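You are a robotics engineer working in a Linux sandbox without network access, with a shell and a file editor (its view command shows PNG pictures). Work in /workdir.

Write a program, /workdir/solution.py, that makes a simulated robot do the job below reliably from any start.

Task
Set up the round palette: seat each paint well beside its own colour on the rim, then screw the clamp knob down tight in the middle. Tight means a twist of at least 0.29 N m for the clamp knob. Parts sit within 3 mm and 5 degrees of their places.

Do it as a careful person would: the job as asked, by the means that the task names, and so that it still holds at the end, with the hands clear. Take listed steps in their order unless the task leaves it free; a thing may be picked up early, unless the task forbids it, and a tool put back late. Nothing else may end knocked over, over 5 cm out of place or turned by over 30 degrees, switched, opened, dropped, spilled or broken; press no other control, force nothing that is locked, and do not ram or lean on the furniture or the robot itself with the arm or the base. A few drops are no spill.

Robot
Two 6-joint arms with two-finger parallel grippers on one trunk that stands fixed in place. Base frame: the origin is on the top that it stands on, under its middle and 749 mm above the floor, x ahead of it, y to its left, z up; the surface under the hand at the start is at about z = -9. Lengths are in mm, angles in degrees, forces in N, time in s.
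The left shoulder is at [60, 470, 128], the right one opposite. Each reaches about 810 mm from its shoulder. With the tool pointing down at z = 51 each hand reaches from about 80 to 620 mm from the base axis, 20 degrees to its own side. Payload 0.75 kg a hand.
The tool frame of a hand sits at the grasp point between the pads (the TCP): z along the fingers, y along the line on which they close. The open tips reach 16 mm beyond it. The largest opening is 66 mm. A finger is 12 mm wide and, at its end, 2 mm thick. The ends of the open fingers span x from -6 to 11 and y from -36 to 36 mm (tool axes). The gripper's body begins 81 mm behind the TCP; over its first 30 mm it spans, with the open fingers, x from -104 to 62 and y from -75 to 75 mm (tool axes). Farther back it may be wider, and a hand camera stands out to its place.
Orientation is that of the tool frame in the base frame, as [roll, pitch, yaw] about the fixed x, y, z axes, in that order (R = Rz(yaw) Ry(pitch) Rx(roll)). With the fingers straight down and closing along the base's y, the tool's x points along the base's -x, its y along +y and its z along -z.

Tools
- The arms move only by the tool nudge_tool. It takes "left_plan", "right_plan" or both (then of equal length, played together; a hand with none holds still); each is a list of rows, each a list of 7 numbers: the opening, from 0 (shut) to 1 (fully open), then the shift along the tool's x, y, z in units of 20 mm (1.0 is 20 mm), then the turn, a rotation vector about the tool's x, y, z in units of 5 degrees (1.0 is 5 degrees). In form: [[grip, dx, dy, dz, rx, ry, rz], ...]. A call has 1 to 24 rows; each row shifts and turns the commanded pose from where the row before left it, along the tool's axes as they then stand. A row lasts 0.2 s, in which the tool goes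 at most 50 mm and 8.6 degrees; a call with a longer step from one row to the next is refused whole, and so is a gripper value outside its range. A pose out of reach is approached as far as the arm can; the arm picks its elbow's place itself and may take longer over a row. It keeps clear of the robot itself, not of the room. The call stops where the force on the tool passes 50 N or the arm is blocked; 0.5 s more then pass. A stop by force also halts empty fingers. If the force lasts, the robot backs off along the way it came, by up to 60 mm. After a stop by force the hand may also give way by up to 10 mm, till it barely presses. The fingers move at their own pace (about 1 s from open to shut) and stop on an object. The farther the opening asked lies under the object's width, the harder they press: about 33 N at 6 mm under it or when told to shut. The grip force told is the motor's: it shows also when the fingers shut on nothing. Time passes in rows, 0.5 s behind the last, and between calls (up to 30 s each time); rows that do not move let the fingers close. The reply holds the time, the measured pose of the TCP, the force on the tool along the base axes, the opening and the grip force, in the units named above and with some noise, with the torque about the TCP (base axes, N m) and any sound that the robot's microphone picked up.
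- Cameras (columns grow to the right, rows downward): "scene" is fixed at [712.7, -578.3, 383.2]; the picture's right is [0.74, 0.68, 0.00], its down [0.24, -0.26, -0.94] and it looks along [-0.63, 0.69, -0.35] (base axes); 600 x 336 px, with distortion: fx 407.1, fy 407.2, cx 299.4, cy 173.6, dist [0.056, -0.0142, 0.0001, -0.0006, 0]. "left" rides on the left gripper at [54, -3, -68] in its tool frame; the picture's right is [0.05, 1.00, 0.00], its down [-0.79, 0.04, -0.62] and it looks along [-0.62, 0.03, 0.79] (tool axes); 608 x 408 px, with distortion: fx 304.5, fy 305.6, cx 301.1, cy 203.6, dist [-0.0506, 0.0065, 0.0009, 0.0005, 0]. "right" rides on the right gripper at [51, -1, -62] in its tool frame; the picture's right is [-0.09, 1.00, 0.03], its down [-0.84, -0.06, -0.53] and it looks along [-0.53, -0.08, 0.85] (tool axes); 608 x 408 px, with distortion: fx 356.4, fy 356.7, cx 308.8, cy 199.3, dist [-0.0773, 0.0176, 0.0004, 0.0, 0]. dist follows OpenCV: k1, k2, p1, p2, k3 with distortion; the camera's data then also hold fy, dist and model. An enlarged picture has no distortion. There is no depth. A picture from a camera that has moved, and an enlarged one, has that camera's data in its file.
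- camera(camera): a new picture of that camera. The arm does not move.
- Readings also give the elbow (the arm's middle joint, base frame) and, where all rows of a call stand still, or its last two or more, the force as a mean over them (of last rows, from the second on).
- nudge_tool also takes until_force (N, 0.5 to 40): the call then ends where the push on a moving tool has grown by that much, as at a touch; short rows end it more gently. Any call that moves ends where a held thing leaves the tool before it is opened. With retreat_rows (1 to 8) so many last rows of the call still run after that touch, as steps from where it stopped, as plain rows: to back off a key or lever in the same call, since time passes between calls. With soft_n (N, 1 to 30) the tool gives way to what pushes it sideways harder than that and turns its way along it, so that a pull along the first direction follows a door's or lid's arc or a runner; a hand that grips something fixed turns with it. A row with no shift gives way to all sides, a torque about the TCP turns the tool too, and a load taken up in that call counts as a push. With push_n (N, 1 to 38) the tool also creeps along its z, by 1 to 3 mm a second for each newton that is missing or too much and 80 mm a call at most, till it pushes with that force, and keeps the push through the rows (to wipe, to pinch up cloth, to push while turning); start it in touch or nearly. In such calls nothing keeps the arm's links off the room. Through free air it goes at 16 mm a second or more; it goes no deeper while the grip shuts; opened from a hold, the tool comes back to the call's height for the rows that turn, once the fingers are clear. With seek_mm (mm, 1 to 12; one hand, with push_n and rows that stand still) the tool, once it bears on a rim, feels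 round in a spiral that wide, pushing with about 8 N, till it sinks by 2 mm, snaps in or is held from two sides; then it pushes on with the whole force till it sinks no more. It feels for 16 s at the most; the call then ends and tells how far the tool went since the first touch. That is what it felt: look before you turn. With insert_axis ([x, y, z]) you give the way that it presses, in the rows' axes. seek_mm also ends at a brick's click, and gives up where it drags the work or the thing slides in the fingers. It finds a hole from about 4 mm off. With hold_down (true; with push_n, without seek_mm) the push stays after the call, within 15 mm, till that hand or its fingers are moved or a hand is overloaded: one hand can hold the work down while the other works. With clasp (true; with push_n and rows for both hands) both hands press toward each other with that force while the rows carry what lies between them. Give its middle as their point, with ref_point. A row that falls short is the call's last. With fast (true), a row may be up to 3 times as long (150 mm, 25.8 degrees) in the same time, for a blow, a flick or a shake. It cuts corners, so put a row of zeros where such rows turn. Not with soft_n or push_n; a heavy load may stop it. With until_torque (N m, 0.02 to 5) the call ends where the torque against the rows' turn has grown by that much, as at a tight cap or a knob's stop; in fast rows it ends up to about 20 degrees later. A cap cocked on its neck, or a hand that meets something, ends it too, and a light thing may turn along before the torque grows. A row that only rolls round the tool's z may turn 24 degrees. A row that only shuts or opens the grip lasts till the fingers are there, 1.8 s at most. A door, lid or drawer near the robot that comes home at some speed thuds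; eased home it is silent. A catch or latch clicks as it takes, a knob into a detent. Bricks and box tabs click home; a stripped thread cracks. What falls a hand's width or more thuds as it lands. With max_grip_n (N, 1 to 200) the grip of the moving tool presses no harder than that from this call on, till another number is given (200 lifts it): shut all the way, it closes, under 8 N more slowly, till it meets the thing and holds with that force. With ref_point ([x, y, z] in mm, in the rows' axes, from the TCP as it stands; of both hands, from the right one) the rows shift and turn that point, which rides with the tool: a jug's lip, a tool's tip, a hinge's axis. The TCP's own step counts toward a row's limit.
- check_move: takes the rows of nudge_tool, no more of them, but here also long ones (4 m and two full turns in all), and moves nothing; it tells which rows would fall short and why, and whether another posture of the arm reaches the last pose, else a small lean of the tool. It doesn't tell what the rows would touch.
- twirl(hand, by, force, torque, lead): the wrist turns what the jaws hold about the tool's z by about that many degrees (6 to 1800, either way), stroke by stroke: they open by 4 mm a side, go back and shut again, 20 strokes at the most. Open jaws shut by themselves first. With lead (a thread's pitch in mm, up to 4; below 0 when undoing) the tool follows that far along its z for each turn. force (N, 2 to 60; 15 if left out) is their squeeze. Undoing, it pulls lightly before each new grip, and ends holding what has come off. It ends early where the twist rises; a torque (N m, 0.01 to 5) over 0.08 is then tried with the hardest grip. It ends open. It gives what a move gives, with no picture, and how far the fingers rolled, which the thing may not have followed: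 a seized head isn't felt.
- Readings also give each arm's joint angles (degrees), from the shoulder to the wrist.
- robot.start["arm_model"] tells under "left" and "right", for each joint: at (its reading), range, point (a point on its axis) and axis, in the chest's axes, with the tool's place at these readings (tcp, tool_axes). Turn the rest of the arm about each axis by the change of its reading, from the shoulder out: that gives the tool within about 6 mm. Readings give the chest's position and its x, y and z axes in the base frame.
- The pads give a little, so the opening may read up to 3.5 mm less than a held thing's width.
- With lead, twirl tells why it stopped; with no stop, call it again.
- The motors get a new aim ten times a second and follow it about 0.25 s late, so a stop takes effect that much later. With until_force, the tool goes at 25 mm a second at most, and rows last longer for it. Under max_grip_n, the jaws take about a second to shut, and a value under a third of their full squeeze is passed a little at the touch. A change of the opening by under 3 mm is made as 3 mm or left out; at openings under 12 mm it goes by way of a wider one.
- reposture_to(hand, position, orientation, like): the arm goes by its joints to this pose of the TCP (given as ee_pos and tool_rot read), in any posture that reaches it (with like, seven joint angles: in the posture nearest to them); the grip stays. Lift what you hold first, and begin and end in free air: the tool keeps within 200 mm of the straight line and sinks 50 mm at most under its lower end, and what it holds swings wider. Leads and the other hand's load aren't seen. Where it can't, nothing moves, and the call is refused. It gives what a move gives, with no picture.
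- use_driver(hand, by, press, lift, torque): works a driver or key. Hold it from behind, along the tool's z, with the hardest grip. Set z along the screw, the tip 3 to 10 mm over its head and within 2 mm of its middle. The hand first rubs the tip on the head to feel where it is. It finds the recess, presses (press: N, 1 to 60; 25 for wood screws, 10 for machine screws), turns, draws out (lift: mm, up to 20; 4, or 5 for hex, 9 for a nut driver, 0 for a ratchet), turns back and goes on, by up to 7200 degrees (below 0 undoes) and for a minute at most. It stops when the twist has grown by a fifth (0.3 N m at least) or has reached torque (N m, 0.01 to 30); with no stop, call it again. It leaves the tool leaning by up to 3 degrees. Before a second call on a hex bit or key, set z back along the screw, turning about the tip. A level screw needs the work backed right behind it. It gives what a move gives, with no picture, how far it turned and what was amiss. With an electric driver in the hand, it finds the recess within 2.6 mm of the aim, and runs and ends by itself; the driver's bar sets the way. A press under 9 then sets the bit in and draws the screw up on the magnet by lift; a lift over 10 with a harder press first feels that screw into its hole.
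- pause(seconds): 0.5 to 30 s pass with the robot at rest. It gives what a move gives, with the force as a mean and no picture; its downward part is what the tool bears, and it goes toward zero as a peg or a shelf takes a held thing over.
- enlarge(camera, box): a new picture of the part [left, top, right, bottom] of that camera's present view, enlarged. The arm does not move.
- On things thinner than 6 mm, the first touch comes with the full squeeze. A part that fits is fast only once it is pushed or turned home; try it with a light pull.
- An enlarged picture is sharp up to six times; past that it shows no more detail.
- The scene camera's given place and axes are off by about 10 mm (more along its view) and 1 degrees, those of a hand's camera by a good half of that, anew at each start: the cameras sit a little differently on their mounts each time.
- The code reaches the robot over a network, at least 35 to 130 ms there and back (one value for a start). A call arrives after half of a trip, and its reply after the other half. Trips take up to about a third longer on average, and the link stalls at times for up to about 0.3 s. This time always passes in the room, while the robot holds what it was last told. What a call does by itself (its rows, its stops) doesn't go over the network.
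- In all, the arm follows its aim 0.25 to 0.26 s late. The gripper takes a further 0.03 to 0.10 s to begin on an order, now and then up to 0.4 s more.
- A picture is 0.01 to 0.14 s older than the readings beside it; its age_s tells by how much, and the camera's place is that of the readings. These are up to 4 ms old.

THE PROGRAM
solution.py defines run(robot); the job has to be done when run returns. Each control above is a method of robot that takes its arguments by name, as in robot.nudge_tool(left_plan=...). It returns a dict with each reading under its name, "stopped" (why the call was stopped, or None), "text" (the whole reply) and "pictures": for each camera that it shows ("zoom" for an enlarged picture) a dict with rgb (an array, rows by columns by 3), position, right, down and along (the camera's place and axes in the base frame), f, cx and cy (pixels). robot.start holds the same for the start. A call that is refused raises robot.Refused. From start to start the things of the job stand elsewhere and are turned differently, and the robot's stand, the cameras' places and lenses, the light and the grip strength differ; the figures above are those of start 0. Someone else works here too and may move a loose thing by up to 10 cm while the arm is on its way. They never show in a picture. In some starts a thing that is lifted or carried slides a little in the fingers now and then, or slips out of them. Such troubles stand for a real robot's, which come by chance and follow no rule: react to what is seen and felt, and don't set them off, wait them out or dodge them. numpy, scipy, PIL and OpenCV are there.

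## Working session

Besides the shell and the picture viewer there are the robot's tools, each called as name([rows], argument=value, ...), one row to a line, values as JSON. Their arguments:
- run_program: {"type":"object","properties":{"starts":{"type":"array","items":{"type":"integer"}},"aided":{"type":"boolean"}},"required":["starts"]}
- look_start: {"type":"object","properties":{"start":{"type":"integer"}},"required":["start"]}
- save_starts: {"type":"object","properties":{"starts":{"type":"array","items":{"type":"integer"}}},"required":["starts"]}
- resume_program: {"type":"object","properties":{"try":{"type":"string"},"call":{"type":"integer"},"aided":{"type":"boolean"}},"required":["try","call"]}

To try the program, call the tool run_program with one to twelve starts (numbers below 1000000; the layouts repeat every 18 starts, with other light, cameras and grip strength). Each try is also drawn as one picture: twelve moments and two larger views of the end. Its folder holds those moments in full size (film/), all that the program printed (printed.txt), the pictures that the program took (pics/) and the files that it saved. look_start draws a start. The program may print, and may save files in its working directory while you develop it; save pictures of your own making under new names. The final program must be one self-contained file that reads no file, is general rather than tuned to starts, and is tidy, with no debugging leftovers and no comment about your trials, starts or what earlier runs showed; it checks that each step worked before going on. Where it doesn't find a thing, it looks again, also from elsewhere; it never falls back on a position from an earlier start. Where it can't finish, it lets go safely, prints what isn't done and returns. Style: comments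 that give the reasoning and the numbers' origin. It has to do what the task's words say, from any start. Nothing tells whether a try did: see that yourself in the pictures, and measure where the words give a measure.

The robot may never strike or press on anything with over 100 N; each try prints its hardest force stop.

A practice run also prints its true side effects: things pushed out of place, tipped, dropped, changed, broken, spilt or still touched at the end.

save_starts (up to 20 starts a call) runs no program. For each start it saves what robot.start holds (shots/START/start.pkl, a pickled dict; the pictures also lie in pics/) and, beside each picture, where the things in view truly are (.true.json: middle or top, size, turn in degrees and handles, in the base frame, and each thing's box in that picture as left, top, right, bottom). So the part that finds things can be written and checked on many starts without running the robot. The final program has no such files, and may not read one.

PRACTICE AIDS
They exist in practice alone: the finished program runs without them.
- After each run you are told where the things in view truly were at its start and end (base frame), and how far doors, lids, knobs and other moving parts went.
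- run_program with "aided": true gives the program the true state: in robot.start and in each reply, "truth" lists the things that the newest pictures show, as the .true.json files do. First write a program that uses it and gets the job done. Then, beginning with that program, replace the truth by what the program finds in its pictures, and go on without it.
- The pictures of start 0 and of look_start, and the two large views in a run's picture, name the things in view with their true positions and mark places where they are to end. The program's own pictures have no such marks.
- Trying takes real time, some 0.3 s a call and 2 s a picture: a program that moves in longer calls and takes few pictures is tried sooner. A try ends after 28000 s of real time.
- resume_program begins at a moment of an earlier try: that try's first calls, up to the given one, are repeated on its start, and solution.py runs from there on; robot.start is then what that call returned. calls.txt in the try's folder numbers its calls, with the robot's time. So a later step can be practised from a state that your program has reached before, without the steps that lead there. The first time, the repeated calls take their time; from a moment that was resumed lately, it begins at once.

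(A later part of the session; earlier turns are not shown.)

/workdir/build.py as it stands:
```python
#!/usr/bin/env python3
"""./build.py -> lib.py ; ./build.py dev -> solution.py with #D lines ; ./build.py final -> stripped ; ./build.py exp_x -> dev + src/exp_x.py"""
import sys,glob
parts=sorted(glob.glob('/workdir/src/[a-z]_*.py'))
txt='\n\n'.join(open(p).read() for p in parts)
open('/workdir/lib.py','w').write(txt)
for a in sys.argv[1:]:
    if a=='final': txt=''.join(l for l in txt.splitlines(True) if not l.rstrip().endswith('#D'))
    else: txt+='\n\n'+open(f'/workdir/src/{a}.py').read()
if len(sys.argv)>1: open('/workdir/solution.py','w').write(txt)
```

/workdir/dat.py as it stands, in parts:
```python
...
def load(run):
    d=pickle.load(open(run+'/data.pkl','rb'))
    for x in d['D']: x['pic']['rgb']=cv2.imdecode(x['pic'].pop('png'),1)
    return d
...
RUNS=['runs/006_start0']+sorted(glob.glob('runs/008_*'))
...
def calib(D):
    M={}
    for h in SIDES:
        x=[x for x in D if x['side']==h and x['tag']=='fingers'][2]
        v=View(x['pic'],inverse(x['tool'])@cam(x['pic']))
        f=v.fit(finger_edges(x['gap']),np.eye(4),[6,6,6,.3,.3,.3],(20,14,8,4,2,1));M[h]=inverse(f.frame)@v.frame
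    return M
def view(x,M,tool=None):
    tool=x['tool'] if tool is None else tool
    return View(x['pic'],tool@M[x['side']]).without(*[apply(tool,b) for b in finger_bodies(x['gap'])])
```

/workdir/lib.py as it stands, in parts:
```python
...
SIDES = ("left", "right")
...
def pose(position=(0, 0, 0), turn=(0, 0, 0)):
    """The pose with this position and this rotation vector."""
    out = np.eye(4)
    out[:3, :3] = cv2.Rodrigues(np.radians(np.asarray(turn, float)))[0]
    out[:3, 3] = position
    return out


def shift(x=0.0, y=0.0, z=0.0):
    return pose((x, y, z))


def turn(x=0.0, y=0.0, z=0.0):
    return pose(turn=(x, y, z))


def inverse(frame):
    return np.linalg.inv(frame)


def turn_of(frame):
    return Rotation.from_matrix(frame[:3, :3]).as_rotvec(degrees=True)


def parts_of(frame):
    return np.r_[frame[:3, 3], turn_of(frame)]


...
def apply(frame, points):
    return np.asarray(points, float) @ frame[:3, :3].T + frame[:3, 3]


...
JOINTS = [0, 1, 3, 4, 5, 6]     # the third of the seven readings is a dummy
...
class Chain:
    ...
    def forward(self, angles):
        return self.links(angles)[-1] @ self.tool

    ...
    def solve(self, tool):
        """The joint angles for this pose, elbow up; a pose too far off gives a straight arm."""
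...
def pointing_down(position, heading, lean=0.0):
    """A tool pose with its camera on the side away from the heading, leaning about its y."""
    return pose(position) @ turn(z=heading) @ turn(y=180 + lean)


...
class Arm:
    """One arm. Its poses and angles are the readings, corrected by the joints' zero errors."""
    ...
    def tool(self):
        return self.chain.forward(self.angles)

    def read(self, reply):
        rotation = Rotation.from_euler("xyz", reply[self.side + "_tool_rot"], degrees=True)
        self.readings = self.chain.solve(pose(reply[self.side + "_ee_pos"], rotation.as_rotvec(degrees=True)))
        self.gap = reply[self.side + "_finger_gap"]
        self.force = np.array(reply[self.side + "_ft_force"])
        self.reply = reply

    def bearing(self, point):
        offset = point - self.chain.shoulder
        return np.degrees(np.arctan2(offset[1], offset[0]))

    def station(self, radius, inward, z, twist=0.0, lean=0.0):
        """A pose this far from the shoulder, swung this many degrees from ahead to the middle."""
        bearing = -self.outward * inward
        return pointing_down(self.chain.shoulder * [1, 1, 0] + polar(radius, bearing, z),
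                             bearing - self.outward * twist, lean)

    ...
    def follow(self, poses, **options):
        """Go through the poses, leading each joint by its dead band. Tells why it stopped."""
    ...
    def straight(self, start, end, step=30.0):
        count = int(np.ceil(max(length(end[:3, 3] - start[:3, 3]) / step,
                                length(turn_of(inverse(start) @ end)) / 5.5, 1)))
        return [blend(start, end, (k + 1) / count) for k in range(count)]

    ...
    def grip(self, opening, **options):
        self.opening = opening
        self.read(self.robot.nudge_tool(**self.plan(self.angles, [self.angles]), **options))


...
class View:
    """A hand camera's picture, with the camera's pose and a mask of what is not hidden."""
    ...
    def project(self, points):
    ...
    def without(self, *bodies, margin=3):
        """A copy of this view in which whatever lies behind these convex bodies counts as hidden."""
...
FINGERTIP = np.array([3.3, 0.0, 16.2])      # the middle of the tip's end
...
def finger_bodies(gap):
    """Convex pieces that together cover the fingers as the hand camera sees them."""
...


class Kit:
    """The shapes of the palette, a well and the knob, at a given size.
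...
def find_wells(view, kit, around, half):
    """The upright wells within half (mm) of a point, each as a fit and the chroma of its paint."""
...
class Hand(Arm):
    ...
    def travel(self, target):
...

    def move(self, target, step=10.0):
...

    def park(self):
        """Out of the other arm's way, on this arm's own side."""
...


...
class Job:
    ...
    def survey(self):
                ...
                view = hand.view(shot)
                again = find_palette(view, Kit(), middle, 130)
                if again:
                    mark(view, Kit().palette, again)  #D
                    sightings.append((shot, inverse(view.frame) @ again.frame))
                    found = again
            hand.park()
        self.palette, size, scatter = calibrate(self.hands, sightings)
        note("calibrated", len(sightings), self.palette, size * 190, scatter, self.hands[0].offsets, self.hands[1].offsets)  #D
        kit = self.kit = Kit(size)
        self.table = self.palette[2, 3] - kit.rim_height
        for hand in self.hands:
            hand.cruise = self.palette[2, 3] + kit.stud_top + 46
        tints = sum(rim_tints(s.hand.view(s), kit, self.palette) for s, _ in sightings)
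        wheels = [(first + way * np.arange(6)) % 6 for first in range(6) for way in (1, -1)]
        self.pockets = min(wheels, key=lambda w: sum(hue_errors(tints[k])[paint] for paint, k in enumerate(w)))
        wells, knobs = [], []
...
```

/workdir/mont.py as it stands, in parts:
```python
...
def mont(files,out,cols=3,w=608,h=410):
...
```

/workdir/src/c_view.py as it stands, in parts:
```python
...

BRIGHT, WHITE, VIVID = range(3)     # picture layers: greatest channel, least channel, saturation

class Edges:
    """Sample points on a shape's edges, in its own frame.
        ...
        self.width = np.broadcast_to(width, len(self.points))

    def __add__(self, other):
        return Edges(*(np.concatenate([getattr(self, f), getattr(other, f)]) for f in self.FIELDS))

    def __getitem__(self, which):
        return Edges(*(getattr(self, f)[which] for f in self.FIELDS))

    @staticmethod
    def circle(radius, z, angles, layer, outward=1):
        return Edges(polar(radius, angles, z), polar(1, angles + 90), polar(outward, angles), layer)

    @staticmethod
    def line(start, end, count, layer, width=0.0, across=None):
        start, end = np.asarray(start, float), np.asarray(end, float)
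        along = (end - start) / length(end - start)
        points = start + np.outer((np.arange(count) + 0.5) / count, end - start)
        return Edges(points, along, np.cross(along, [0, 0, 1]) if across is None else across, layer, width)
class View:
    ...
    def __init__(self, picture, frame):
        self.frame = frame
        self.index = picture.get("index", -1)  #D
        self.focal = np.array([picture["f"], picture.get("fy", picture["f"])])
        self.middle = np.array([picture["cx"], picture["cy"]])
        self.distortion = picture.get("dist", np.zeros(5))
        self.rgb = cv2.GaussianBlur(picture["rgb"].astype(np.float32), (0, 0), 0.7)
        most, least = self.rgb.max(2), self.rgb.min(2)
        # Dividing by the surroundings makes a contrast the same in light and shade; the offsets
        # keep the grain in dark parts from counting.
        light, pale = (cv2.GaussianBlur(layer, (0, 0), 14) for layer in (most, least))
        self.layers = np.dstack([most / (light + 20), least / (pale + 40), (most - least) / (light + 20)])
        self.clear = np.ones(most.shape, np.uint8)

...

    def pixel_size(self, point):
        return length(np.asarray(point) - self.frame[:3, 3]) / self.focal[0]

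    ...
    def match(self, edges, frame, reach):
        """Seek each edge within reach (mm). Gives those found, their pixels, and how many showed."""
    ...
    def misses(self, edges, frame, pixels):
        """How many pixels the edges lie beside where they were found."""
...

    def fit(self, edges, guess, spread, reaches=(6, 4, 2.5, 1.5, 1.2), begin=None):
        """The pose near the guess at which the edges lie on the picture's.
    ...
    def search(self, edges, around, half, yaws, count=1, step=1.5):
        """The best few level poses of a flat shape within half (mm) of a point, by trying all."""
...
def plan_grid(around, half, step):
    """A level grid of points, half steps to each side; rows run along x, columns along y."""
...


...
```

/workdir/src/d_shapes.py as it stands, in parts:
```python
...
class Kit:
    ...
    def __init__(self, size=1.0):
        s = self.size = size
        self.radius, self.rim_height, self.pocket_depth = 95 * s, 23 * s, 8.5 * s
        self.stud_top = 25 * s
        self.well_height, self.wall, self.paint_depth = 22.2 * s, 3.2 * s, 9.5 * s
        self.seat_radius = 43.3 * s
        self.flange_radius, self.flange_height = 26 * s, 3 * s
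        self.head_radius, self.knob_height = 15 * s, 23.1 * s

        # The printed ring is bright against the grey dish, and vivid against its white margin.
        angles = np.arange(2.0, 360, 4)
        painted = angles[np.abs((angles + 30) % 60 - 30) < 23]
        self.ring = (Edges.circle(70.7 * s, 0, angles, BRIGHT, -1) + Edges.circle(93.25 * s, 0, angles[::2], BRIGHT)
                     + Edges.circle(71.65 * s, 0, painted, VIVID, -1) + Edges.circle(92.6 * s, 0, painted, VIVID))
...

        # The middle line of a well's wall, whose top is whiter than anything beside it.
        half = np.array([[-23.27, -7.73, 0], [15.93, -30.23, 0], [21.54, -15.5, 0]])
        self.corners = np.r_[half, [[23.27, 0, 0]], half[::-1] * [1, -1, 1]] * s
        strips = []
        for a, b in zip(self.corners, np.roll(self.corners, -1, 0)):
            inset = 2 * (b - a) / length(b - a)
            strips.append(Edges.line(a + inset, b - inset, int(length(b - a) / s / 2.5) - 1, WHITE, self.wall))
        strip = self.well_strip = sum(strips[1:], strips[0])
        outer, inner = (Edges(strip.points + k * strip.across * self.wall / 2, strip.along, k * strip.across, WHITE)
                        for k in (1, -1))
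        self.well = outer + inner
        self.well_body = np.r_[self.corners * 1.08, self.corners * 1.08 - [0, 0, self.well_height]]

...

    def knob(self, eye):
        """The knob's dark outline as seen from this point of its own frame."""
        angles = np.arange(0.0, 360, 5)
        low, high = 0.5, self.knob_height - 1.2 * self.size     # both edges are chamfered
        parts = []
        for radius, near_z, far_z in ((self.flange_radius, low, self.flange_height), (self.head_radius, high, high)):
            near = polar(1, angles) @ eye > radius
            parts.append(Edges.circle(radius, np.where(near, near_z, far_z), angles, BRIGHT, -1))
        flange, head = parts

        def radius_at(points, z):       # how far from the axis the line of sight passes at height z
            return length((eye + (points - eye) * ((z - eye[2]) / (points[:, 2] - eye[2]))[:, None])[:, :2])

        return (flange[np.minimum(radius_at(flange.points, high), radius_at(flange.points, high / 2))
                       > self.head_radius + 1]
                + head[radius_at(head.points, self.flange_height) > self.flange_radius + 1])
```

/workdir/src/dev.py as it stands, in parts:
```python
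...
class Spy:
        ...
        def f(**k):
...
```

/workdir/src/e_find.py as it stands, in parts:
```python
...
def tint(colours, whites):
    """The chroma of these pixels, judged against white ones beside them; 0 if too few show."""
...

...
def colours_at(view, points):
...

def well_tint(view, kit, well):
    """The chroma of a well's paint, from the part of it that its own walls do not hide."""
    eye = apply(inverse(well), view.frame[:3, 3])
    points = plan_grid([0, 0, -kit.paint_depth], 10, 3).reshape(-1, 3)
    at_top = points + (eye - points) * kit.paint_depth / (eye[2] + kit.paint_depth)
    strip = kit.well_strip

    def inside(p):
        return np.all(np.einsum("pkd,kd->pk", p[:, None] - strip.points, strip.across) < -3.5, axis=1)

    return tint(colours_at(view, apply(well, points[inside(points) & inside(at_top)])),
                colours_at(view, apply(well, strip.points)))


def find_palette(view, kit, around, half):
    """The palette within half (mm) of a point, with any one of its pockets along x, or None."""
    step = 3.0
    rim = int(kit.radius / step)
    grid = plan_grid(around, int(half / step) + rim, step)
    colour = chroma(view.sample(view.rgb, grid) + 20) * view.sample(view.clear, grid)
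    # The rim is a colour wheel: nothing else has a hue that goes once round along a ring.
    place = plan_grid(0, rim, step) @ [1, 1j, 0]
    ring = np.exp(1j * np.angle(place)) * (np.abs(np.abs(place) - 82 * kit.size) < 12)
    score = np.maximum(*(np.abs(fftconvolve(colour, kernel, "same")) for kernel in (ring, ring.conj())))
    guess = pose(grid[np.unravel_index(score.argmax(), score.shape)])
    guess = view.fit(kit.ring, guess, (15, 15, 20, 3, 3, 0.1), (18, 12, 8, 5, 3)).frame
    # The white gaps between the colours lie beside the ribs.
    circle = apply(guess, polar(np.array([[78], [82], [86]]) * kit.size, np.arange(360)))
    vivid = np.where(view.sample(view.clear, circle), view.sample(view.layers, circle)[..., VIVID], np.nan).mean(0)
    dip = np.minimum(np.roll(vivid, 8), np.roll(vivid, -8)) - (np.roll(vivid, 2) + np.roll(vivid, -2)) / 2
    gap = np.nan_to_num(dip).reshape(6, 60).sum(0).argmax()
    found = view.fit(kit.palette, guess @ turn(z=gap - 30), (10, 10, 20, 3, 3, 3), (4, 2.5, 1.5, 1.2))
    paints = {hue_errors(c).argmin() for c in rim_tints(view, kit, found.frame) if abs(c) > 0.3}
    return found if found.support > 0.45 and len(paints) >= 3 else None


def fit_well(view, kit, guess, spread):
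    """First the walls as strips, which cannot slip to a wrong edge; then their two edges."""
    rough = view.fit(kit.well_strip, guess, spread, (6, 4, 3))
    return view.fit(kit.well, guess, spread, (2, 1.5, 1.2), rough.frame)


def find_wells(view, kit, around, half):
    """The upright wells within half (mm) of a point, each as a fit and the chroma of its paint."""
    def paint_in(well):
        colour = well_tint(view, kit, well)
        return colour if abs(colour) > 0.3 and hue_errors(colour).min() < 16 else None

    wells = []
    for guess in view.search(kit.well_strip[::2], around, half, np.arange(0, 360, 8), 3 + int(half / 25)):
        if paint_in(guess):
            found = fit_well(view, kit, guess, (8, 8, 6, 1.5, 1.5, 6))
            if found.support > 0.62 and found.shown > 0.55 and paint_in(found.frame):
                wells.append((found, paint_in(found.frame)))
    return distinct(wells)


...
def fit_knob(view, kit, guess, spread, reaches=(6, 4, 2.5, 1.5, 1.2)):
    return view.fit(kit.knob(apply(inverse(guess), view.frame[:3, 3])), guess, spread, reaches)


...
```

```bash
cd /workdir && cat > lag2.py <<'E'
from dat import *
import sys
np.set_printoptions(formatter={'float':lambda x:'%6.2f'%x})
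def tab(r,h,show=0):
    d=pickle.load(open(r+'/dbg.pkl','rb'))
    class R: start=d['start']
    a=Arm(R,h);T0=a.tool;q0=a.readings;cmd=np.eye(4);T=[]
    for n,k,o,i in d['log']:
        if n=='nudge_tool' and h+'_plan' in k:
            b=a.readings;c0=cmd
            for row in k[h+'_plan']: prev=cmd;cmd=cmd@pose(np.array(row[1:4])*20,np.array(row[4:])*5)
            a.read(o)
            if o['stopped']: break
            T.append((i,len(k[h+'_plan']),a.readings,a.readings-b,cmd,a.chain.solve(T0@cmd)-a.chain.solve(T0@prev),a.force,c0,o[h+'_wrist_torque']))
    S=np.array([np.sign(t[5])*((np.abs(t[5])>.25)&(t[5]*t[3]>0)&(np.abs(t[3])>.8)) for t in T]);Q=np.array([t[2] for t in T])
    def lag(v): 
        C=a.chain.forward(q0+v[:6]);return np.array([a.chain.solve(C@t[4]) for t in T])-Q
    s=least_squares(lambda v:((lag(v)-S*v[6:12]-v[12:])*np.abs(S)).ravel(),np.zeros(18),loss='soft_l1',f_scale=.2)
    R_=s.fun.reshape(-1,6)
    print(r[-7:],h[0],'lag0',s.x[:6],'band',s.x[6:12],'sag',s.x[12:],'rms',np.sqrt((R_**2).sum(0)/np.abs(S).sum(0)),turn_of(turn(y=180)@a.chain.forward(q0+s.x[:6])))
    L=lag(s.x);C=a.chain.forward(q0+s.x[:6])
    for t,l in list(zip(T,L))[11:show]:
        links=a.chain.links(t[2]);p=(links[-1]@a.chain.tool)[:3,3]
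        tau=np.array([(f[:3,:3]@ax)@(np.cross((p-apply(f,pt))/1000,t[6])+t[8]) for f,ax,pt in zip(links,a.chain.axes,a.chain.points)])
        print('%2d %2d'%t[:2],'dq',t[3].clip(-9,9),'lag',l,'tau',tau)
for r in ('runs/010_start0','runs/010_start4'):
    for h in SIDES: tab(r,h)
tab('runs/010_start7','right')
tab('runs/010_start0','left',36)
E
python3 lag2.py
```

```text
_start0 l lag0 [ -2.79  -0.72  -0.44  -0.17   0.19   0.55] band [  0.35   0.59   0.52   0.29   0.20   0.37] sag [ -2.88  -0.97  -0.51  -0.02   0.19   0.48] rms [  0.03   0.18   0.17   0.13   0.18   0.16] [ -0.28   0.05  -3.19]
_start0 r lag0 [ -1.53  -0.11  -0.08  -1.05  -0.38   0.38] band [ -0.00   0.67   0.33   0.63   0.01   0.70] sag [ -0.00   0.18  -0.45  -0.63  -0.31   0.74] rms [   nan   0.27   0.25   0.00   0.23   0.03] [  1.28  -0.23   1.66]
_start4 l lag0 [ -2.54  -1.17  -1.14  -0.85   0.01   0.34] band [  0.19   0.60   0.52   0.47   0.23   0.17] sag [ -2.89  -1.19  -0.73  -1.27  -0.00   0.51] rms [  0.00   0.18   0.17   0.00   0.33   0.02] [ -0.27  -1.34  -2.96]
_start4 r lag0 [  3.88  -0.71  -1.09  -0.50   0.25   0.10] band [ -1.81   0.69   0.44   0.28   0.12   0.41] sag [  1.81  -0.96  -0.54  -0.28  -0.02   0.38] rms [  0.03   0.23   0.25   0.00   0.23   0.24] [  0.01  -0.52  -4.20]
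_start7 r lag0 [  0.08 -38.64   4.94  17.20  -0.73  -5.25] band [  0.00   0.42   0.49  -0.00   0.29  -6.85] sag [ -0.00 -37.03   0.16  -0.00   0.15   6.85] rms [   nan   0.07   0.01    nan   0.04   0.00] [-35.71  -8.13 -12.85]
_start0 l lag0 [ -2.79  -0.72  -0.44  -0.17   0.19   0.55] band [  0.35   0.59   0.52   0.29   0.20   0.37] sag [ -2.88  -0.97  -0.51  -0.02   0.19   0.48] rms [  0.03   0.18   0.17   0.13   0.18   0.16] [ -0.28   0.05  -3.19]
10  1 dq [  0.93   1.21  -0.45  -0.99   0.11   1.46] lag [ -2.53  -0.63  -0.68  -0.43   0.03   0.55] tau [  0.01   0.19   2.03  -0.01   1.03  -0.10]
41 12 dq [  9.00   9.00   9.00  -0.23  -9.00   3.24] lag [ -2.76  -0.45   0.23  -0.03  -0.26   0.73] tau [ -0.16  -0.74  -0.99  -0.22  -0.09  -0.10]
42  4 dq [ -1.10   4.37   4.10   1.44  -9.00  -1.28] lag [ -3.27  -0.24   0.18   0.27  -0.27  -0.04] tau [  0.39  -0.78  -0.98   0.26  -0.10   0.07]
43  5 dq [ -0.59   2.91   1.88   1.18  -4.99  -1.58] lag [ -3.22  -0.27   0.03   0.04   0.04   0.27] tau [  0.10  -0.71  -0.89   0.11  -0.12   0.05]
43  1 dq [  0.00   0.26  -0.30  -0.13   0.43   0.50] lag [ -2.66  -0.43  -0.61  -0.31   0.06   0.74] tau [ -0.16   0.59   2.35  -0.17   1.11  -0.07]
43  1 dq [ -0.01  -0.03   0.01  -0.27   0.03   0.07] lag [ -2.64  -0.40  -0.62  -0.04   0.03   0.67] tau [ -0.20  -0.08   1.73  -0.23   1.07  -0.06]
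43  5 dq [  0.30  -4.15  -1.67  -0.20   5.21   0.57] lag [ -2.94  -1.15  -0.94   0.10   0.35   0.15] tau [ -0.18   1.37   1.06  -0.11  -0.16  -0.04]
44 10 dq [  9.00   9.00  -9.00  -0.27   9.00  -9.00] lag [ -3.03  -0.33  -0.51  -0.14  -0.08   0.00] tau [ -0.01   0.20   1.12   0.06   0.74   0.10]
45  5 dq [  0.07   1.58   1.01  -0.95  -3.69   1.58] lag [ -2.65  -0.36  -0.09  -0.44  -0.17   0.84] tau [ -0.17  -1.19  -1.13  -0.04  -0.24  -0.07]
45  1 dq [  0.60   0.06   0.34  -0.87  -0.25   0.37] lag [ -2.80  -0.30  -0.16  -0.08   0.09   0.79] tau [ -0.34  -1.36  -1.25  -0.15  -0.34  -0.06]
45  1 dq [ -0.10   0.31  -0.15   0.17   0.63   0.13] lag [ -3.35  -0.56  -0.77   0.25  -0.11   0.00] tau [  0.52   0.76   2.80   0.16   1.61  -0.02]
45  1 dq [ -0.11  -0.46   0.28   0.32  -0.67  -0.24] lag [ -3.30  -1.72  -0.24   0.12   0.02   0.07] tau [  0.02   0.16  -2.62  -0.01  -1.87   0.01]
46  4 dq [  0.35   0.01   0.97  -0.95  -2.31   1.28] lag [ -2.79   0.28   0.34  -0.23  -0.41   0.77] tau [ -0.30  -5.32  -3.39  -0.15  -0.29  -0.10]
47  1 dq [  0.03   0.35   0.31   0.00  -0.35  -0.07] lag [ -2.82  -0.08   0.03  -0.24  -0.07   0.84] tau [ -0.04  -3.59  -2.91  -0.11  -0.53  -0.06]
47  4 dq [  0.06  -1.42  -1.29  -0.05   3.21  -0.15] lag [ -2.87  -1.79  -1.05  -0.04   0.31   0.28] tau [ -0.02   1.89   1.08   0.03  -0.08   0.09]
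48 17 dq [ -9.00  -9.00   9.00   3.33  -3.49  -9.00] lag [ -2.95  -1.20   0.03   0.01   0.34   0.45] tau [  0.15  -0.17  -1.74   0.20  -1.14   0.04]
49  5 dq [ -0.32   6.83   3.99  -0.83  -9.00   0.40] lag [ -2.66  -0.25   0.08  -0.28   0.20   1.18] tau [ -0.05  -0.61  -1.03  -0.06  -0.15  -0.07]
50  4 dq [ -0.03   3.28   1.68   0.21  -5.07  -0.70] lag [ -2.86  -0.53   0.30  -0.04  -0.05   0.54] tau [  0.09  -0.37  -0.53   0.13   0.01   0.04]
50  1 dq [  0.02   0.07   0.28   0.01  -0.35   0.10] lag [ -2.88  -0.59   0.02  -0.06   0.30   0.44] tau [  0.15  -0.92  -1.73   0.19  -0.51   0.09]
50  5 dq [  0.04  -4.74  -2.33  -0.19   6.62   0.45] lag [ -2.91  -1.37  -0.73  -0.05   0.39   0.64] tau [ -0.17   1.09   1.32  -0.18  -0.02  -0.04]
51 14 dq [  9.00   9.00  -9.00  -0.78   9.00  -9.00] lag [ -2.80  -0.26  -0.53  -0.19   0.31   0.34] tau [ -0.03  -1.09  -0.65   0.05   0.07   0.01]
52  6 dq [  0.06   0.87   2.64   0.26  -5.40   3.37] lag [ -2.66  -0.26  -0.31   0.01   0.24   1.05] tau [  0.02  -0.65  -0.79  -0.12  -0.19  -0.12]
52  1 dq [  0.17   0.07   0.24   0.00  -0.31   0.16] lag [ -2.57  -0.33  -0.22  -0.37   0.28   1.17] tau [ -0.37  -0.77  -0.67  -0.33  -0.06  -0.13]
52  1 dq [  0.30   0.03   0.02  -0.42   0.20   0.51] lag [ -2.78  -1.71  -0.15  -0.21   0.08   0.78] tau [ -0.47   0.51  -2.02  -0.15  -1.56  -0.04]
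52  1 dq [ -0.03  -0.13   0.16  -0.03  -0.23   0.08] lag [ -3.47  -1.69  -0.22   0.13   0.13  -0.31] tau [  0.32   0.37  -1.41   0.25  -1.11   0.09]/workdir/lag2.py:20: RuntimeWarning: invalid value encountered in divide
  print(r[-7:],h[0],'lag0',s.x[:6],'band',s.x[6:12],'sag',s.x[12:],'rms',np.sqrt((R_**2).sum(0)/np.abs(S).sum(0)),turn_of(turn(y=180)@a.chain.forward(q0+s.x[:6])))
```

```bash
cd /workdir && cat src/exp_joint.py; head -40 runs/007_start0/printed.txt | cut -c1-200; python3 - <<'E'
from dat import *
d=pickle.load(open('runs/010_start0/dbg.pkl','rb'))
class R: start=d['start']
for h in SIDES:
    a=Arm(R,h);E=[];idle=[]
    for n,k,o,i in d['log']:
        if n=='nudge_tool':
            a.read(o);E.append(a.readings-np.array(o[h+'_joint angles'])[JOINTS])
            if h+'_plan' not in k: idle.append(o[h+'_ee_pos']+o[h+'_tool_rot'])
    print(np.mean(E,0),np.std(E,0));print(np.array(idle[-6:]))
print(d['log'][41][2]['text'])
E
```

```text
import pickle
def run(robot):
    np.set_printoptions(suppress=True,linewidth=200,precision=2)
    L=[]
    for side,y in (('left',1),('right',-1)):
        a=Arm(robot,side)
        t=pointing_down([400,y*200,100],-y*40)
        a.follow(a.swing(a.tool,t))
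        qc=a.angles+a.slack
        def to(q,n,tag):
            nonlocal qc
            P=[a.chain.forward(qc+(q-qc)*(k+1)/n) for k in range(n)]
            a.read(robot.nudge_tool(**{side+'_plan':a.rows(P,a.chain.forward(qc))}));qc=q
            L.append((side,tag,qc,a.angles,np.array(a.reply[side+'_joint angles'])[JOINTS],a.force,a.tool[:3,3]))
        q0=qc.copy()
        for k in range(8): to(q0+[0,0,0,0,0,k+1],1,'roll')
        to(q0,1,'roll')
        for j in (0,1,2,4):
            for v in list(np.arange(0.3,1.6,0.3))+list(np.arange(1.2,-1.6,-0.3))+list(np.arange(-1.2,0.7,0.3)):
                to(q0+np.eye(6)[j]*v,1,j)
            to(q0,1,j)
    pickle.dump(L,open('log.pkl','wb'))
[-0.01  0.01  0.04 -0.02 -0.02 -0.  ] [0.04 0.04 0.04 0.05 0.04 0.05]
[[ 318.4  424.5  246.8 -180.    -0.9  170.4]
 [ 318.4  424.5  246.8 -180.    -0.9  170.4]
 [ 318.4  424.5  246.8 -180.    -0.9  170.4]
 [ 318.4  424.5  246.8 -180.    -0.9  170.4]
 [ 318.4  424.5  246.8 -180.    -0.9  170.4]
 [ 318.4  424.4  246.8 -180.    -0.9  170.4]]
[ 0.01 -0.03  0.02  0.03 -0.01 -0.01] [0.04 0.05 0.07 0.05 0.06 0.07]
[[ 316.3 -430.8  248.9 -178.9    0.7 -171.4]
 [ 316.3 -430.8  248.9 -178.9    0.7 -171.4]
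 [ 316.3 -430.8  248.9 -178.9    0.7 -171.4]
 [ 316.3 -430.8  248.9 -178.9    0.7 -171.4]
 [ 316.3 -430.8  248.9 -178.9    0.7 -171.4]
 [ 316.3 -430.8  248.9 -178.9    0.7 -171.4]]
every row is in reach
```

```bash
cd /workdir && cat >> dat.py <<'E'
def dbg(r):
    r=sorted(glob.glob('runs/*'+r))[-1];d=pickle.load(open(r+'/dbg.pkl','rb'))
    for s in d['shots']: s['pic']['rgb']=cv2.imdecode(s['png'],1)
    d['txt']=open(r+'/printed.txt').read();return d
def sview(s): return View(s['pic'],s['tool']@s['mount']).without(*[apply(s['tool'],b) for b in finger_bodies(s['gap'])])
E
python3 - <<'E'
from dat import *
L=[]
for r,I in (('010_start0',[22,23,25,37,43,44]),('010_start4',[43,44,45,46,58,60])):
    d=dbg(r)
    for i in I:
        s=d['shots'][i];v=sview(s);u=v.project(apply(s['tool'],FINGERTIP)).astype(int)
        im=cv2.copyMakeBorder(s['pic']['rgb'][...,::-1],200,200,200,200,0)
        L.append(im[u[1]+60:u[1]+300,u[0]-20+ (170 if i not in (58,60) else 0):][:,:280])
mont.mont(L,'/tmp/m.png',4,392,336)
E
```

```text
(no output)
```

View /tmp/m.png

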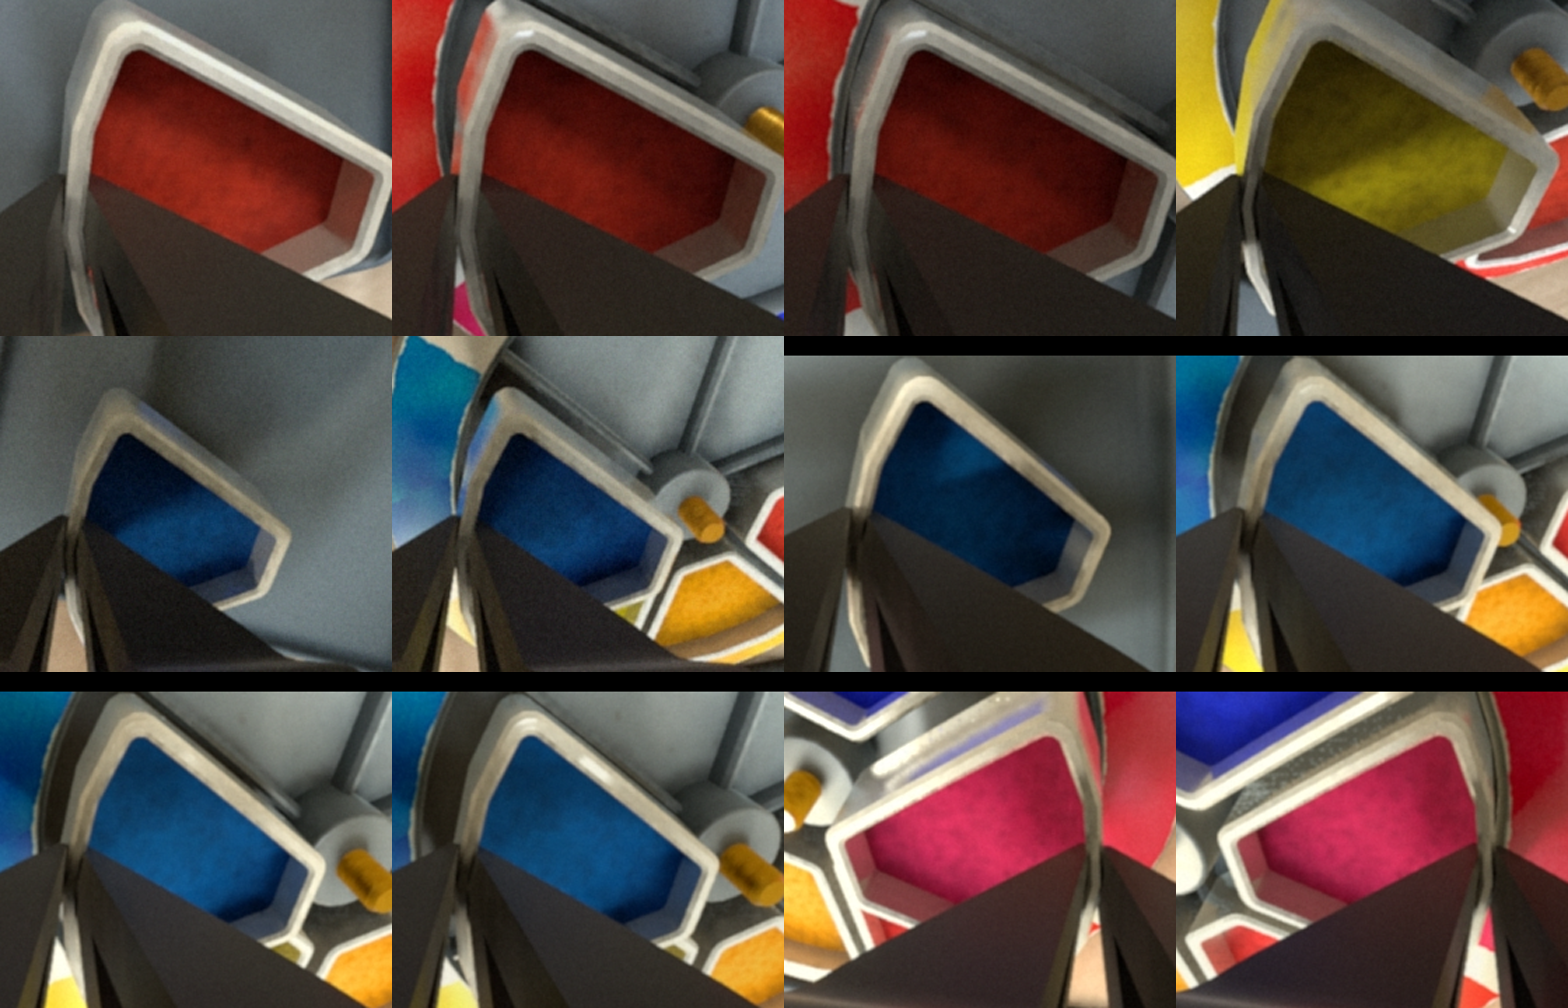

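```bash
cd /workdir && python3 - <<'E'
s=open('/workdir/src/c_view.py').read()
s=s.replace("BRIGHT, WHITE, VIVID = range(3)     # picture layers: greatest channel, least channel, saturation","# Layers of a picture: greatest channel, least channel, their difference, and saturation.\nBRIGHT, WHITE, VIVID, PURE = range(4)")
s=s.replace("(most - least) / (light + 20)])","(most - least) / (light + 20),\n                                 (most - least) / (most + 12)])")
s=s.replace('''    @staticmethod
    def circle''','''    def moved(self, frame):
        rotation = frame[:3, :3].T
        return Edges(apply(frame, self.points), self.along @ rotation, self.across @ rotation, self.layer, self.width)

    def beside(self, distance, layer, sign=1, z=0.0):
        """Plain edges that run this far across from these."""
        return Edges(self.points + distance * self.across + [0, 0, z], self.along, sign * self.across, layer)

    @staticmethod
    def circle''')
open('/workdir/src/c_view.py','w').write(s)
E
./build.py; cat > geo3.py <<'E'
from dat import *
R=collections.defaultdict(list)
for r in RUNS:
    D=load(r)['D'];M=calib(D)
    for x in D:
        if x['tag'].startswith('low') and 'paint' in x['tag']:
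            K=Kit(x['truth']['round palette']['size'][0]/190);v=view(x,M);t=x['truth'][x['tag'][4:]]
            W=find_wells(v,K,np.array(t['centre'])+[0,0,11],40)
            if not W: continue
            F=W[0][0].frame;eye=apply(inverse(F),v.frame[:3,3]);st=K.well_strip
            near=((eye-st.points)*st.across).sum(1)>0
            for name,e in (('nearW',st[near].beside(-K.wall/2,WHITE,-1)),('nearO',st[near].beside(K.wall/2,WHITE)),('nearP',st[near].beside(-K.wall/2,PURE)),('farI',st[~near].beside(-K.wall/2,WHITE,-1)),('farO',st[~near].beside(K.wall/2,WHITE)),('farP',st[~near].beside(-K.wall/2,PURE,1,-K.paint_depth))):
                if len(e.points)==0: continue
                f,px,_=v.match(e,F,2)
                if len(px)<2: continue
                m=v.misses(f,F,px);m1=v.misses(f.beside(1,0),F,px);off=m/(m-m1)
                sl=((eye-f.points)*f.across).sum(1)/(eye[2]-f.points[:,2])
                R[name]+=list(zip(off,sl))
                if name=='farP': R[name+x['tag'][4:9]]+=list(zip(off,sl))
for k,a in R.items():
    a=np.array(a);s=least_squares(lambda p:a[:,0]-p[0]-p[1]*a[:,1],[0,0],loss='cauchy',f_scale=.2);print(k,len(a),s.x,np.median(a[:,0]).round(2),np.median(np.abs(s.fun)).round(2))
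E
python3 geo3.py
```

```text
nearW 1242 [0.02 0.2 ] -0.01 0.05
nearO 1243 [ 0.02 -0.18] 0.0 0.04
nearP 1240 [-0.18 -0.03] -0.17 0.1
farI 1109 [ 0.02 -0.12] -0.03 0.08
farO 1089 [-0.02  0.03] -0.03 0.06
farP 1186 [ 0.09 -0.47] 0.29 0.18
farPphtha 201 [-0.28 -1.09] 0.23 0.15
farPultra 232 [ 0.21 -0.16] 0.29 0.14
farPperma 208 [ 0.25 -0.02] 0.26 0.17
farPscarl 212 [-0.03 -0.8 ] 0.35 0.16
farPgambo 195 [ 0.13 -0.53] 0.38 0.16
farPlemon 138 [ 0.12 -0.26] 0.22 0.21
```

```bash
cd /workdir && python3 - <<'E'
s=open('/workdir/src/d_shapes.py').read()
a=s.index("        strip = self.well_strip = sum");b=s.index("        self.well_body")
s=s[:a]+"        self.well_strip = sum(strips[1:], strips[0])\n"+s[b:]
s=s.replace("3.2 * s, 9.5 * s","3.2 * s, 9 * s").replace("43.3 * s","43.6 * s")
s=s.replace('''    def knob(self, eye):''','''    def shows_in_well(self, points, eye, margin):
        """Which of these points inside a well its walls do not hide from the eye."""
        at_top = points + (eye - points) * points[:, 2:] / (points[:, 2:] - eye[2])
        beyond = np.einsum("pkd,kd->pk", at_top[:, None] - self.well_strip.points, self.well_strip.across)
        return np.all(beyond < -self.wall / 2 - margin, axis=1)

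    def paint(self, eye):
        """The paint's outline from this point of the well's frame: the near walls cut it off."""
        strip = self.well_strip
        near = np.sum((eye - strip.points) * strip.across, 1) > -self.wall / 2
        level_line = strip[~near].beside(-self.wall / 2, PURE, z=-self.paint_depth)
        return strip[near].beside(-self.wall / 2 - 0.15, PURE) + level_line[self.shows_in_well(level_line.points, eye, 0)]

    def well(self, eye):
        """The paint's outline and the walls' tops, less the near outer edges, which are white on white."""
        strip = self.well_strip
        far = np.sum((eye - strip.points) * strip.across, 1) < 0
        return self.paint(eye) + strip.beside(-self.wall / 2, WHITE, -1) + strip[far].beside(self.wall / 2, WHITE)

    def knob(self, eye):''')
open('/workdir/src/d_shapes.py','w').write(s)
s=open('/workdir/src/e_find.py').read()
a=s.index("def well_tint");b=s.index("def find_palette")
s=s[:a]+'''def well_tint(view, kit, well):
    """The chroma of a well's paint."""
    points = plan_grid([0, 0, -kit.paint_depth], 10, 3).reshape(-1, 3)
    shown = kit.shows_in_well(points, view.eye(well), 2) & kit.shows_in_well(points, np.array([0, 0, 1e6]), 2)
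    return tint(colours_at(view, apply(well, points[shown])), colours_at(view, apply(well, kit.well_strip.points)))


'''+s[b:]
a=s.index("def fit_well");b=s.index("def find_wells")
s=s[:a]+'''def fit_well(view, kit, guess, spread, pivot=np.eye(4)):
    """First the paint alone, which cannot slip to a wrong edge; then the walls as well.

    The spread counts along the axes of the pivot, a pose in the well's frame.
    """
    back = inverse(pivot)
    rough = view.fit(kit.paint(view.eye(guess)).moved(back), guess @ pivot, spread, (7, 4, 2.5)).frame
    fine = view.fit(kit.well(view.eye(rough @ back)).moved(back), guess @ pivot, spread, (1.8, 1.3, 1.0), rough)
    return fine._replace(frame=fine.frame @ back)


'''+s[b:]
s=s.replace("kit.knob(apply(inverse(guess), view.frame[:3, 3]))","kit.knob(view.eye(guess))")
open('/workdir/src/e_find.py','w').write(s)
s=open('/workdir/src/c_view.py').read()
s=s.replace('''    def pixel_size''','''    def eye(self, frame):
        return apply(inverse(frame), self.frame[:3, 3])

    def pixel_size''')
open('/workdir/src/c_view.py','w').write(s)
E
./build.py; cat > test2.py <<'E'
from dat import *
import re,sys
np.set_printoptions(formatter={'float':lambda x:'%5.1f'%x})
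for r in ('009_start0','010_start4'):
    d=dbg(r);K=Kit(float(re.search(r'\] (\d+\.\d+) ',d['txt'].split('calibrated')[1])[1])/190)
    for l in d['txt'].splitlines():
        if '==' in l: lean=int(l.split()[-1]);print(l)
        if 'held' in l:
            s=d['shots'][int(l[1:l.index(']')])];v=sview(s)
            G=[pointing_down(K.corners[3]-[0,0,7.4-5.2*abs(np.sin(np.radians(lean)))],90+f,lean) for f in (0,180)]
            F=[(fit_well(v,K,s['tool']@pose(FINGERTIP)@inverse(g),(3,.3,3,.5,4,2),g),g) for g in G];f,g=max(F,key=lambda f:f[0].support)
            print('   ',parts_of(inverse(s['tool']@pose(FINGERTIP))@f.frame@g),'%.2f'%f.support)
E
python3 test2.py
```

```text
[19] == scarlet right 0
    [ -0.5  -0.2  -1.4  -0.2  -0.5   0.5] 0.97
    [ -0.5  -0.2  -1.5  -0.1  -0.5   0.4] 0.95
    [ -0.6  -0.1  -1.1  -0.3  -0.7   0.4] 0.96
    [ -0.6  -0.1  -1.1  -0.3  -0.7   0.6] 0.95
[26] == gamboge right 0
    [ -0.9  -0.2  -1.4  -0.1  -0.6  -0.1] 0.97
    [ -2.6  -0.2  -0.6  -0.1   0.2  -2.6] 0.97
    [ -2.7  -0.2  -0.5  -0.1  -0.2  -2.7] 0.95
    [ -2.8  -0.1  -0.4  -0.2  -0.3  -2.7] 0.96
[33] == lemon yellow right -12
    [ -1.5  -0.2  -2.2  -0.2  -0.6  -1.7] 0.91
    [ -1.7  -0.2  -2.2  -0.1  -0.5  -1.9] 0.96
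    [ -1.7  -0.2  -2.1  -0.2  -0.4  -1.9] 0.96
    [ -1.7  -0.2  -2.2  -0.3  -0.5  -1.5] 0.95
[40] == phthalo blue left 0
    [ -0.5  -0.0  -0.3  -0.2  -0.1   0.8] 0.97
    [ -0.4  -0.0  -0.1  -0.1  -0.1   0.9] 0.97
    [ -0.4   0.0   0.1  -0.1  -0.6   1.0] 0.99
    [ -0.4   0.0   0.1  -0.1  -0.5   1.1] 0.99
[47] == ultramarine left 0
    [  0.3  -0.0   2.5   0.0  -0.1   2.2] 1.00
    [  0.3  -0.0   2.3   0.0  -0.1   1.8] 0.99
    [  0.3  -0.1   2.4  -0.0  -0.4   1.9] 1.00
    [  0.6  -0.2   1.7  -0.3   1.0   2.2] 0.96
[54] == permanent rose left 0
    [  0.4   0.1  -1.5   0.1  -1.0  -2.5] 0.99
    [  0.5   0.2  -1.5   0.1  -0.7  -2.4] 1.00
    [  0.4   0.1  -1.3   0.1  -0.6  -2.4] 0.97
    [  0.4   0.1  -1.3   0.1  -0.8  -2.3] 0.97
[19] == scarlet right 0
    [ -0.8  -0.2  -1.0   0.1  -0.8  -0.1] 0.99
    [ -0.8  -0.2  -1.0   0.1  -0.7  -0.1] 1.00
    [ -0.8  -0.2  -1.0   0.1  -0.7  -0.0] 0.99
    [ -0.8  -0.2  -1.0   0.1  -0.9   0.1] 0.99
[26] == gamboge right -22
    [ -1.7   0.3  -2.5   1.0  -0.8   2.6] 0.90
    [ -1.8   0.3  -2.5   1.0  -0.8   2.9] 0.95
    [ -1.8   0.3  -2.5   1.0  -0.7   2.8] 0.97
    [ -1.8   0.4  -2.7   1.3  -0.6   3.0] 0.95
[33] == lemon yellow right 0
    [  0.4   0.3   1.8   1.1   1.9  -0.7] 0.98
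    [  0.3   0.2   1.9   1.2   1.9  -0.5] 0.98
    [  0.5   0.3   1.8   1.1   2.1  -0.7] 0.98
    [  0.4   0.3   1.9   1.2   2.0  -0.6] 0.98
[40] == phthalo blue left 0
    [ -1.2  -0.2   2.8  -0.0  -0.2  -1.0] 0.97
    [ -1.2  -0.1   3.4  -0.3  -0.2  -0.9] 0.96
    [ -1.3  -0.1   3.4  -0.2  -0.5  -1.0] 0.96
    [ -1.2  -0.3   2.7  -0.4  -1.1  -1.4] 0.91
[47] == ultramarine right 0
    [  2.0   0.3   3.6   1.6   3.7  -2.6] 0.95
    [  2.0   0.3   3.6   1.4   3.3  -2.5] 0.96
    [  1.9   0.2   3.8   1.4   3.2  -2.5] 0.99
    [  2.1   0.3   3.7   1.4   3.7  -2.6] 0.95
[54] == permanent rose left -12
    [  1.0   0.2   1.8   0.4  -0.5  -1.3] 0.99
    [  5.6   0.6  -7.1   1.3   7.9  -2.5] 0.79
    [  3.0   0.5  -2.0   0.5   3.5  -1.8] 0.74
    [  2.8   0.4  -1.6   0.4   2.9  -1.7] 0.87
```

```bash
cd /workdir && cat > src/exp_step.py <<'E'
def run(robot):
    L=[];rng=np.random.default_rng(1)
    H=[Hand(robot,s) for s in SIDES]
    for h in H: h.park()
    for h in H:
        for r in (280,430,570):
            T=h.station(r,45,120,60)
            h.travel(shift(z=40)@T)
            for k in (0,2,4):
              for step in (3,6):
                h.move(shift(z=40)@T);h.move(shift(z=20)@T);h.read(robot.pause(seconds=.5))
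                G=shift(*rng.normal(0,1.5,2))@T;row=[]
                def rec(): row.append((h.tool[:3,3]-G[:3,3],h.angles-h.chain.solve(G)))
                h.follow(h.straight(h.tool,shift(z=4)@G,step)+[shift(z=4)@G]*k);rec()
                h.follow(h.straight(h.tool,G,step)+[G]*k);rec()
                for _ in range(2): h.read(robot.pause(seconds=.5));rec()
                h.grip(66);rec()
                L.append((h.side,r,k,step,h.bearing(G[:3,3]),row))
        h.park()
    pickle.dump(L,open('log.pkl','wb'))
E
./build.py dev exp_step
```

```text
(no output)
```

run_program(starts=[0,4], aided=true)

```text
start 0: the program ran to its end; ended at 376 s after 308 calls; force stops 0; side effects: none; picture: runs/011_start0/film.png
truly, at the start (base frame, mm): round palette middle [266.0, 30.0, 15.0], turned -66.0 degrees; scarlet paint well middle [229.0, -157.0, 8.0], turned -90.0 degrees; gamboge paint well middle [318.0, -206.0, 8.0], turned 156.0 degrees; lemon yellow paint well middle [501.0, -93.0, 2.0], turned -92.0 degrees; phthalo blue paint well middle [206.0, 241.0, 8.0], turned 118.0 degrees; ultramarine paint well middle [260.0, 355.0, 8.0], turned 80.0 degrees; permanent rose paint well middle [353.0, 254.0, 8.0], turned 9.0 degrees; clamp knob middle [224.0, -239.0, 9.0], turned 128.0 degrees; knob tray middle [307.0, -181.0, -2.0], turned -78.0 degrees; well tray middle [266.0, 299.0, -2.0], turned -77.0 degrees
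truly, at the end (base frame, mm): round palette middle [266.0, 30.0, 15.0], turned -66.0 degrees; scarlet paint well middle [229.0, -157.0, 8.0], turned -90.0 degrees; gamboge paint well middle [318.0, -206.0, 8.0], turned 156.0 degrees; lemon yellow paint well middle [501.0, -93.0, 2.0], turned -92.0 degrees; phthalo blue paint well middle [206.0, 241.0, 8.0], turned 118.0 degrees; ultramarine paint well middle [260.0, 355.0, 8.0], turned 80.0 degrees; permanent rose paint well middle [353.0, 254.0, 8.0], turned 9.0 degrees; clamp knob middle [224.0, -239.0, 9.0], turned 128.0 degrees; well tray middle [266.0, 299.0, -2.0], turned -77.0 degrees; knob tray middle [307.0, -181.0, -2.0], turned -78.0 degrees

start 4: the program ran to its end; ended at 389 s after 308 calls; force stops 0; side effects: none; picture: runs/011_start4/film.png
truly, at the start (base frame, mm): round palette middle [232.0, -61.0, 19.0], turned -106.0 degrees; scarlet paint well middle [191.0, -231.0, 13.0], turned -156.0 degrees; gamboge paint well middle [226.0, 135.0, 13.0], turned 101.0 degrees; lemon yellow paint well middle [317.0, -240.0, 13.0], turned -7.0 degrees; phthalo blue paint well middle [278.0, 225.0, 13.0], turned 153.0 degrees; ultramarine paint well middle [257.0, -315.0, 13.0], turned -5.0 degrees; permanent rose paint well middle [304.0, 132.0, 13.0], turned -43.0 degrees; clamp knob middle [181.0, -329.0, 14.0], turned 144.0 degrees; well tray middle [286.0, 178.0, 3.0], turned -89.0 degrees; knob tray middle [258.0, -275.0, 3.0], turned -87.0 degrees
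truly, at the end (base frame, mm): round palette middle [232.0, -61.0, 19.0], turned -106.0 degrees; scarlet paint well middle [191.0, -231.0, 13.0], turned -156.0 degrees; gamboge paint well middle [226.0, 135.0, 13.0], turned 101.0 degrees; lemon yellow paint well middle [317.0, -240.0, 13.0], turned -7.0 degrees; phthalo blue paint well middle [278.0, 225.0, 13.0], turned 153.0 degrees; ultramarine paint well middle [257.0, -315.0, 13.0], turned -5.0 degrees; permanent rose paint well middle [304.0, 132.0, 13.0], turned -43.0 degrees; clamp knob middle [181.0, -329.0, 14.0], turned 144.0 degrees; knob tray middle [258.0, -275.0, 3.0], turned -87.0 degrees; well tray middle [286.0, 178.0, 3.0], turned -89.0 degrees
```

```bash
cd /workdir && cat > step1.py <<'E'
from dat import *
import sys
np.set_printoptions(formatter={'float':lambda x:'%5.2f'%x})
L=sum([pickle.load(open(f,'rb')) for f in glob.glob(f'runs/{sys.argv[1]}*/log.pkl')],[])
P=np.array([[turn(z=-l[4])[:3,:3]@p for p,q in l[5]] for l in L]);Q=np.array([[q for p,q in l[5]] for l in L])
def rep(n,m):
    print(n,'first',(P[m,0]-[0,0,4]).mean(0),P[m,0].std(0),'second',P[m,1].mean(0),P[m,1].std(0),'end',P[m,4].mean(0),P[m,4].std(0))
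for j,vals in ((1,(280,430,570)),(2,(0,2,4)),(3,(3,6))):
    for v in vals: rep((j,'%3d'%v),np.array([l[j]==v for l in L]))
for i in range(1,4): print('drift',i,(Q[:,i+1]-Q[:,i]).mean(0),(Q[:,i+1]-Q[:,i]).std(0),(P[:,i+1]-P[:,i]).std(0))
print(Q[:,1].mean(0),Q[:,1].std(0))
E
python3 step1.py 011
```

```text
(1, '280') first [ 0.16 -0.04  0.01] [ 0.74  0.71  0.81] second [ 0.15 -0.18  0.21] [ 0.39  0.49  0.91] end [ 0.16 -0.19  0.16] [ 0.39  0.50  0.93]
(1, '430') first [ 0.19  0.13  0.04] [ 0.65  0.75  0.72] second [-0.01  0.21 -0.22] [ 0.33  0.60  0.83] end [-0.02  0.21 -0.25] [ 0.33  0.60  0.81]
(1, '570') first [-0.23 -0.60 -1.43] [ 1.02  1.45  4.80] second [ 0.01  0.20 -0.45] [ 0.73  1.47  1.89] end [ 0.04  0.23 -0.39] [ 0.75  1.53  1.92]
(2, '  0') first [ 0.32 -0.12 -0.58] [ 0.61  1.20  1.83] second [ 0.04  0.30 -0.03] [ 0.49  1.44  1.03] end [ 0.08  0.33 -0.05] [ 0.50  1.49  1.05]
(2, '  2') first [-0.36 -0.09  0.07] [ 1.04  0.96  4.10] second [ 0.09 -0.02 -0.20] [ 0.63  0.48  1.83] end [ 0.08 -0.02 -0.20] [ 0.64  0.49  1.84]
(2, '  4') first [ 0.17 -0.29 -0.89] [ 0.63  1.04  2.23] second [ 0.02 -0.05 -0.22] [ 0.42  0.70  0.94] end [ 0.02 -0.05 -0.24] [ 0.42  0.70  0.93]
(3, '  3') first [ 0.10 -0.11 -0.45] [ 0.90  1.08  2.86] second [ 0.23  0.13 -0.07] [ 0.51  1.23  1.21] end [ 0.24  0.14 -0.04] [ 0.51  1.28  1.20]
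(3, '  6') first [-0.01 -0.22 -0.48] [ 0.77  1.06  2.98] second [-0.13  0.02 -0.24] [ 0.47  0.62  1.44] end [-0.13  0.03 -0.28] [ 0.48  0.63  1.45]
drift 1 [-0.00 -0.01  0.01  0.00 -0.01  0.00] [ 0.01  0.05  0.12  0.02  0.08  0.05] [ 0.12  0.07  0.21]
drift 2 [-0.00  0.00 -0.00 -0.00 -0.00 -0.00] [ 0.00  0.00  0.01  0.00  0.01  0.00] [ 0.01  0.01  0.02]
drift 3 [-0.00 -0.00  0.00 -0.00 -0.00 -0.00] [ 0.00  0.00  0.00  0.00  0.00  0.00] [ 0.01  0.01  0.01]
[-0.01  0.07 -0.11  0.00  0.06 -0.02] [ 0.14  0.47  0.83  0.15  0.53  0.24]
```

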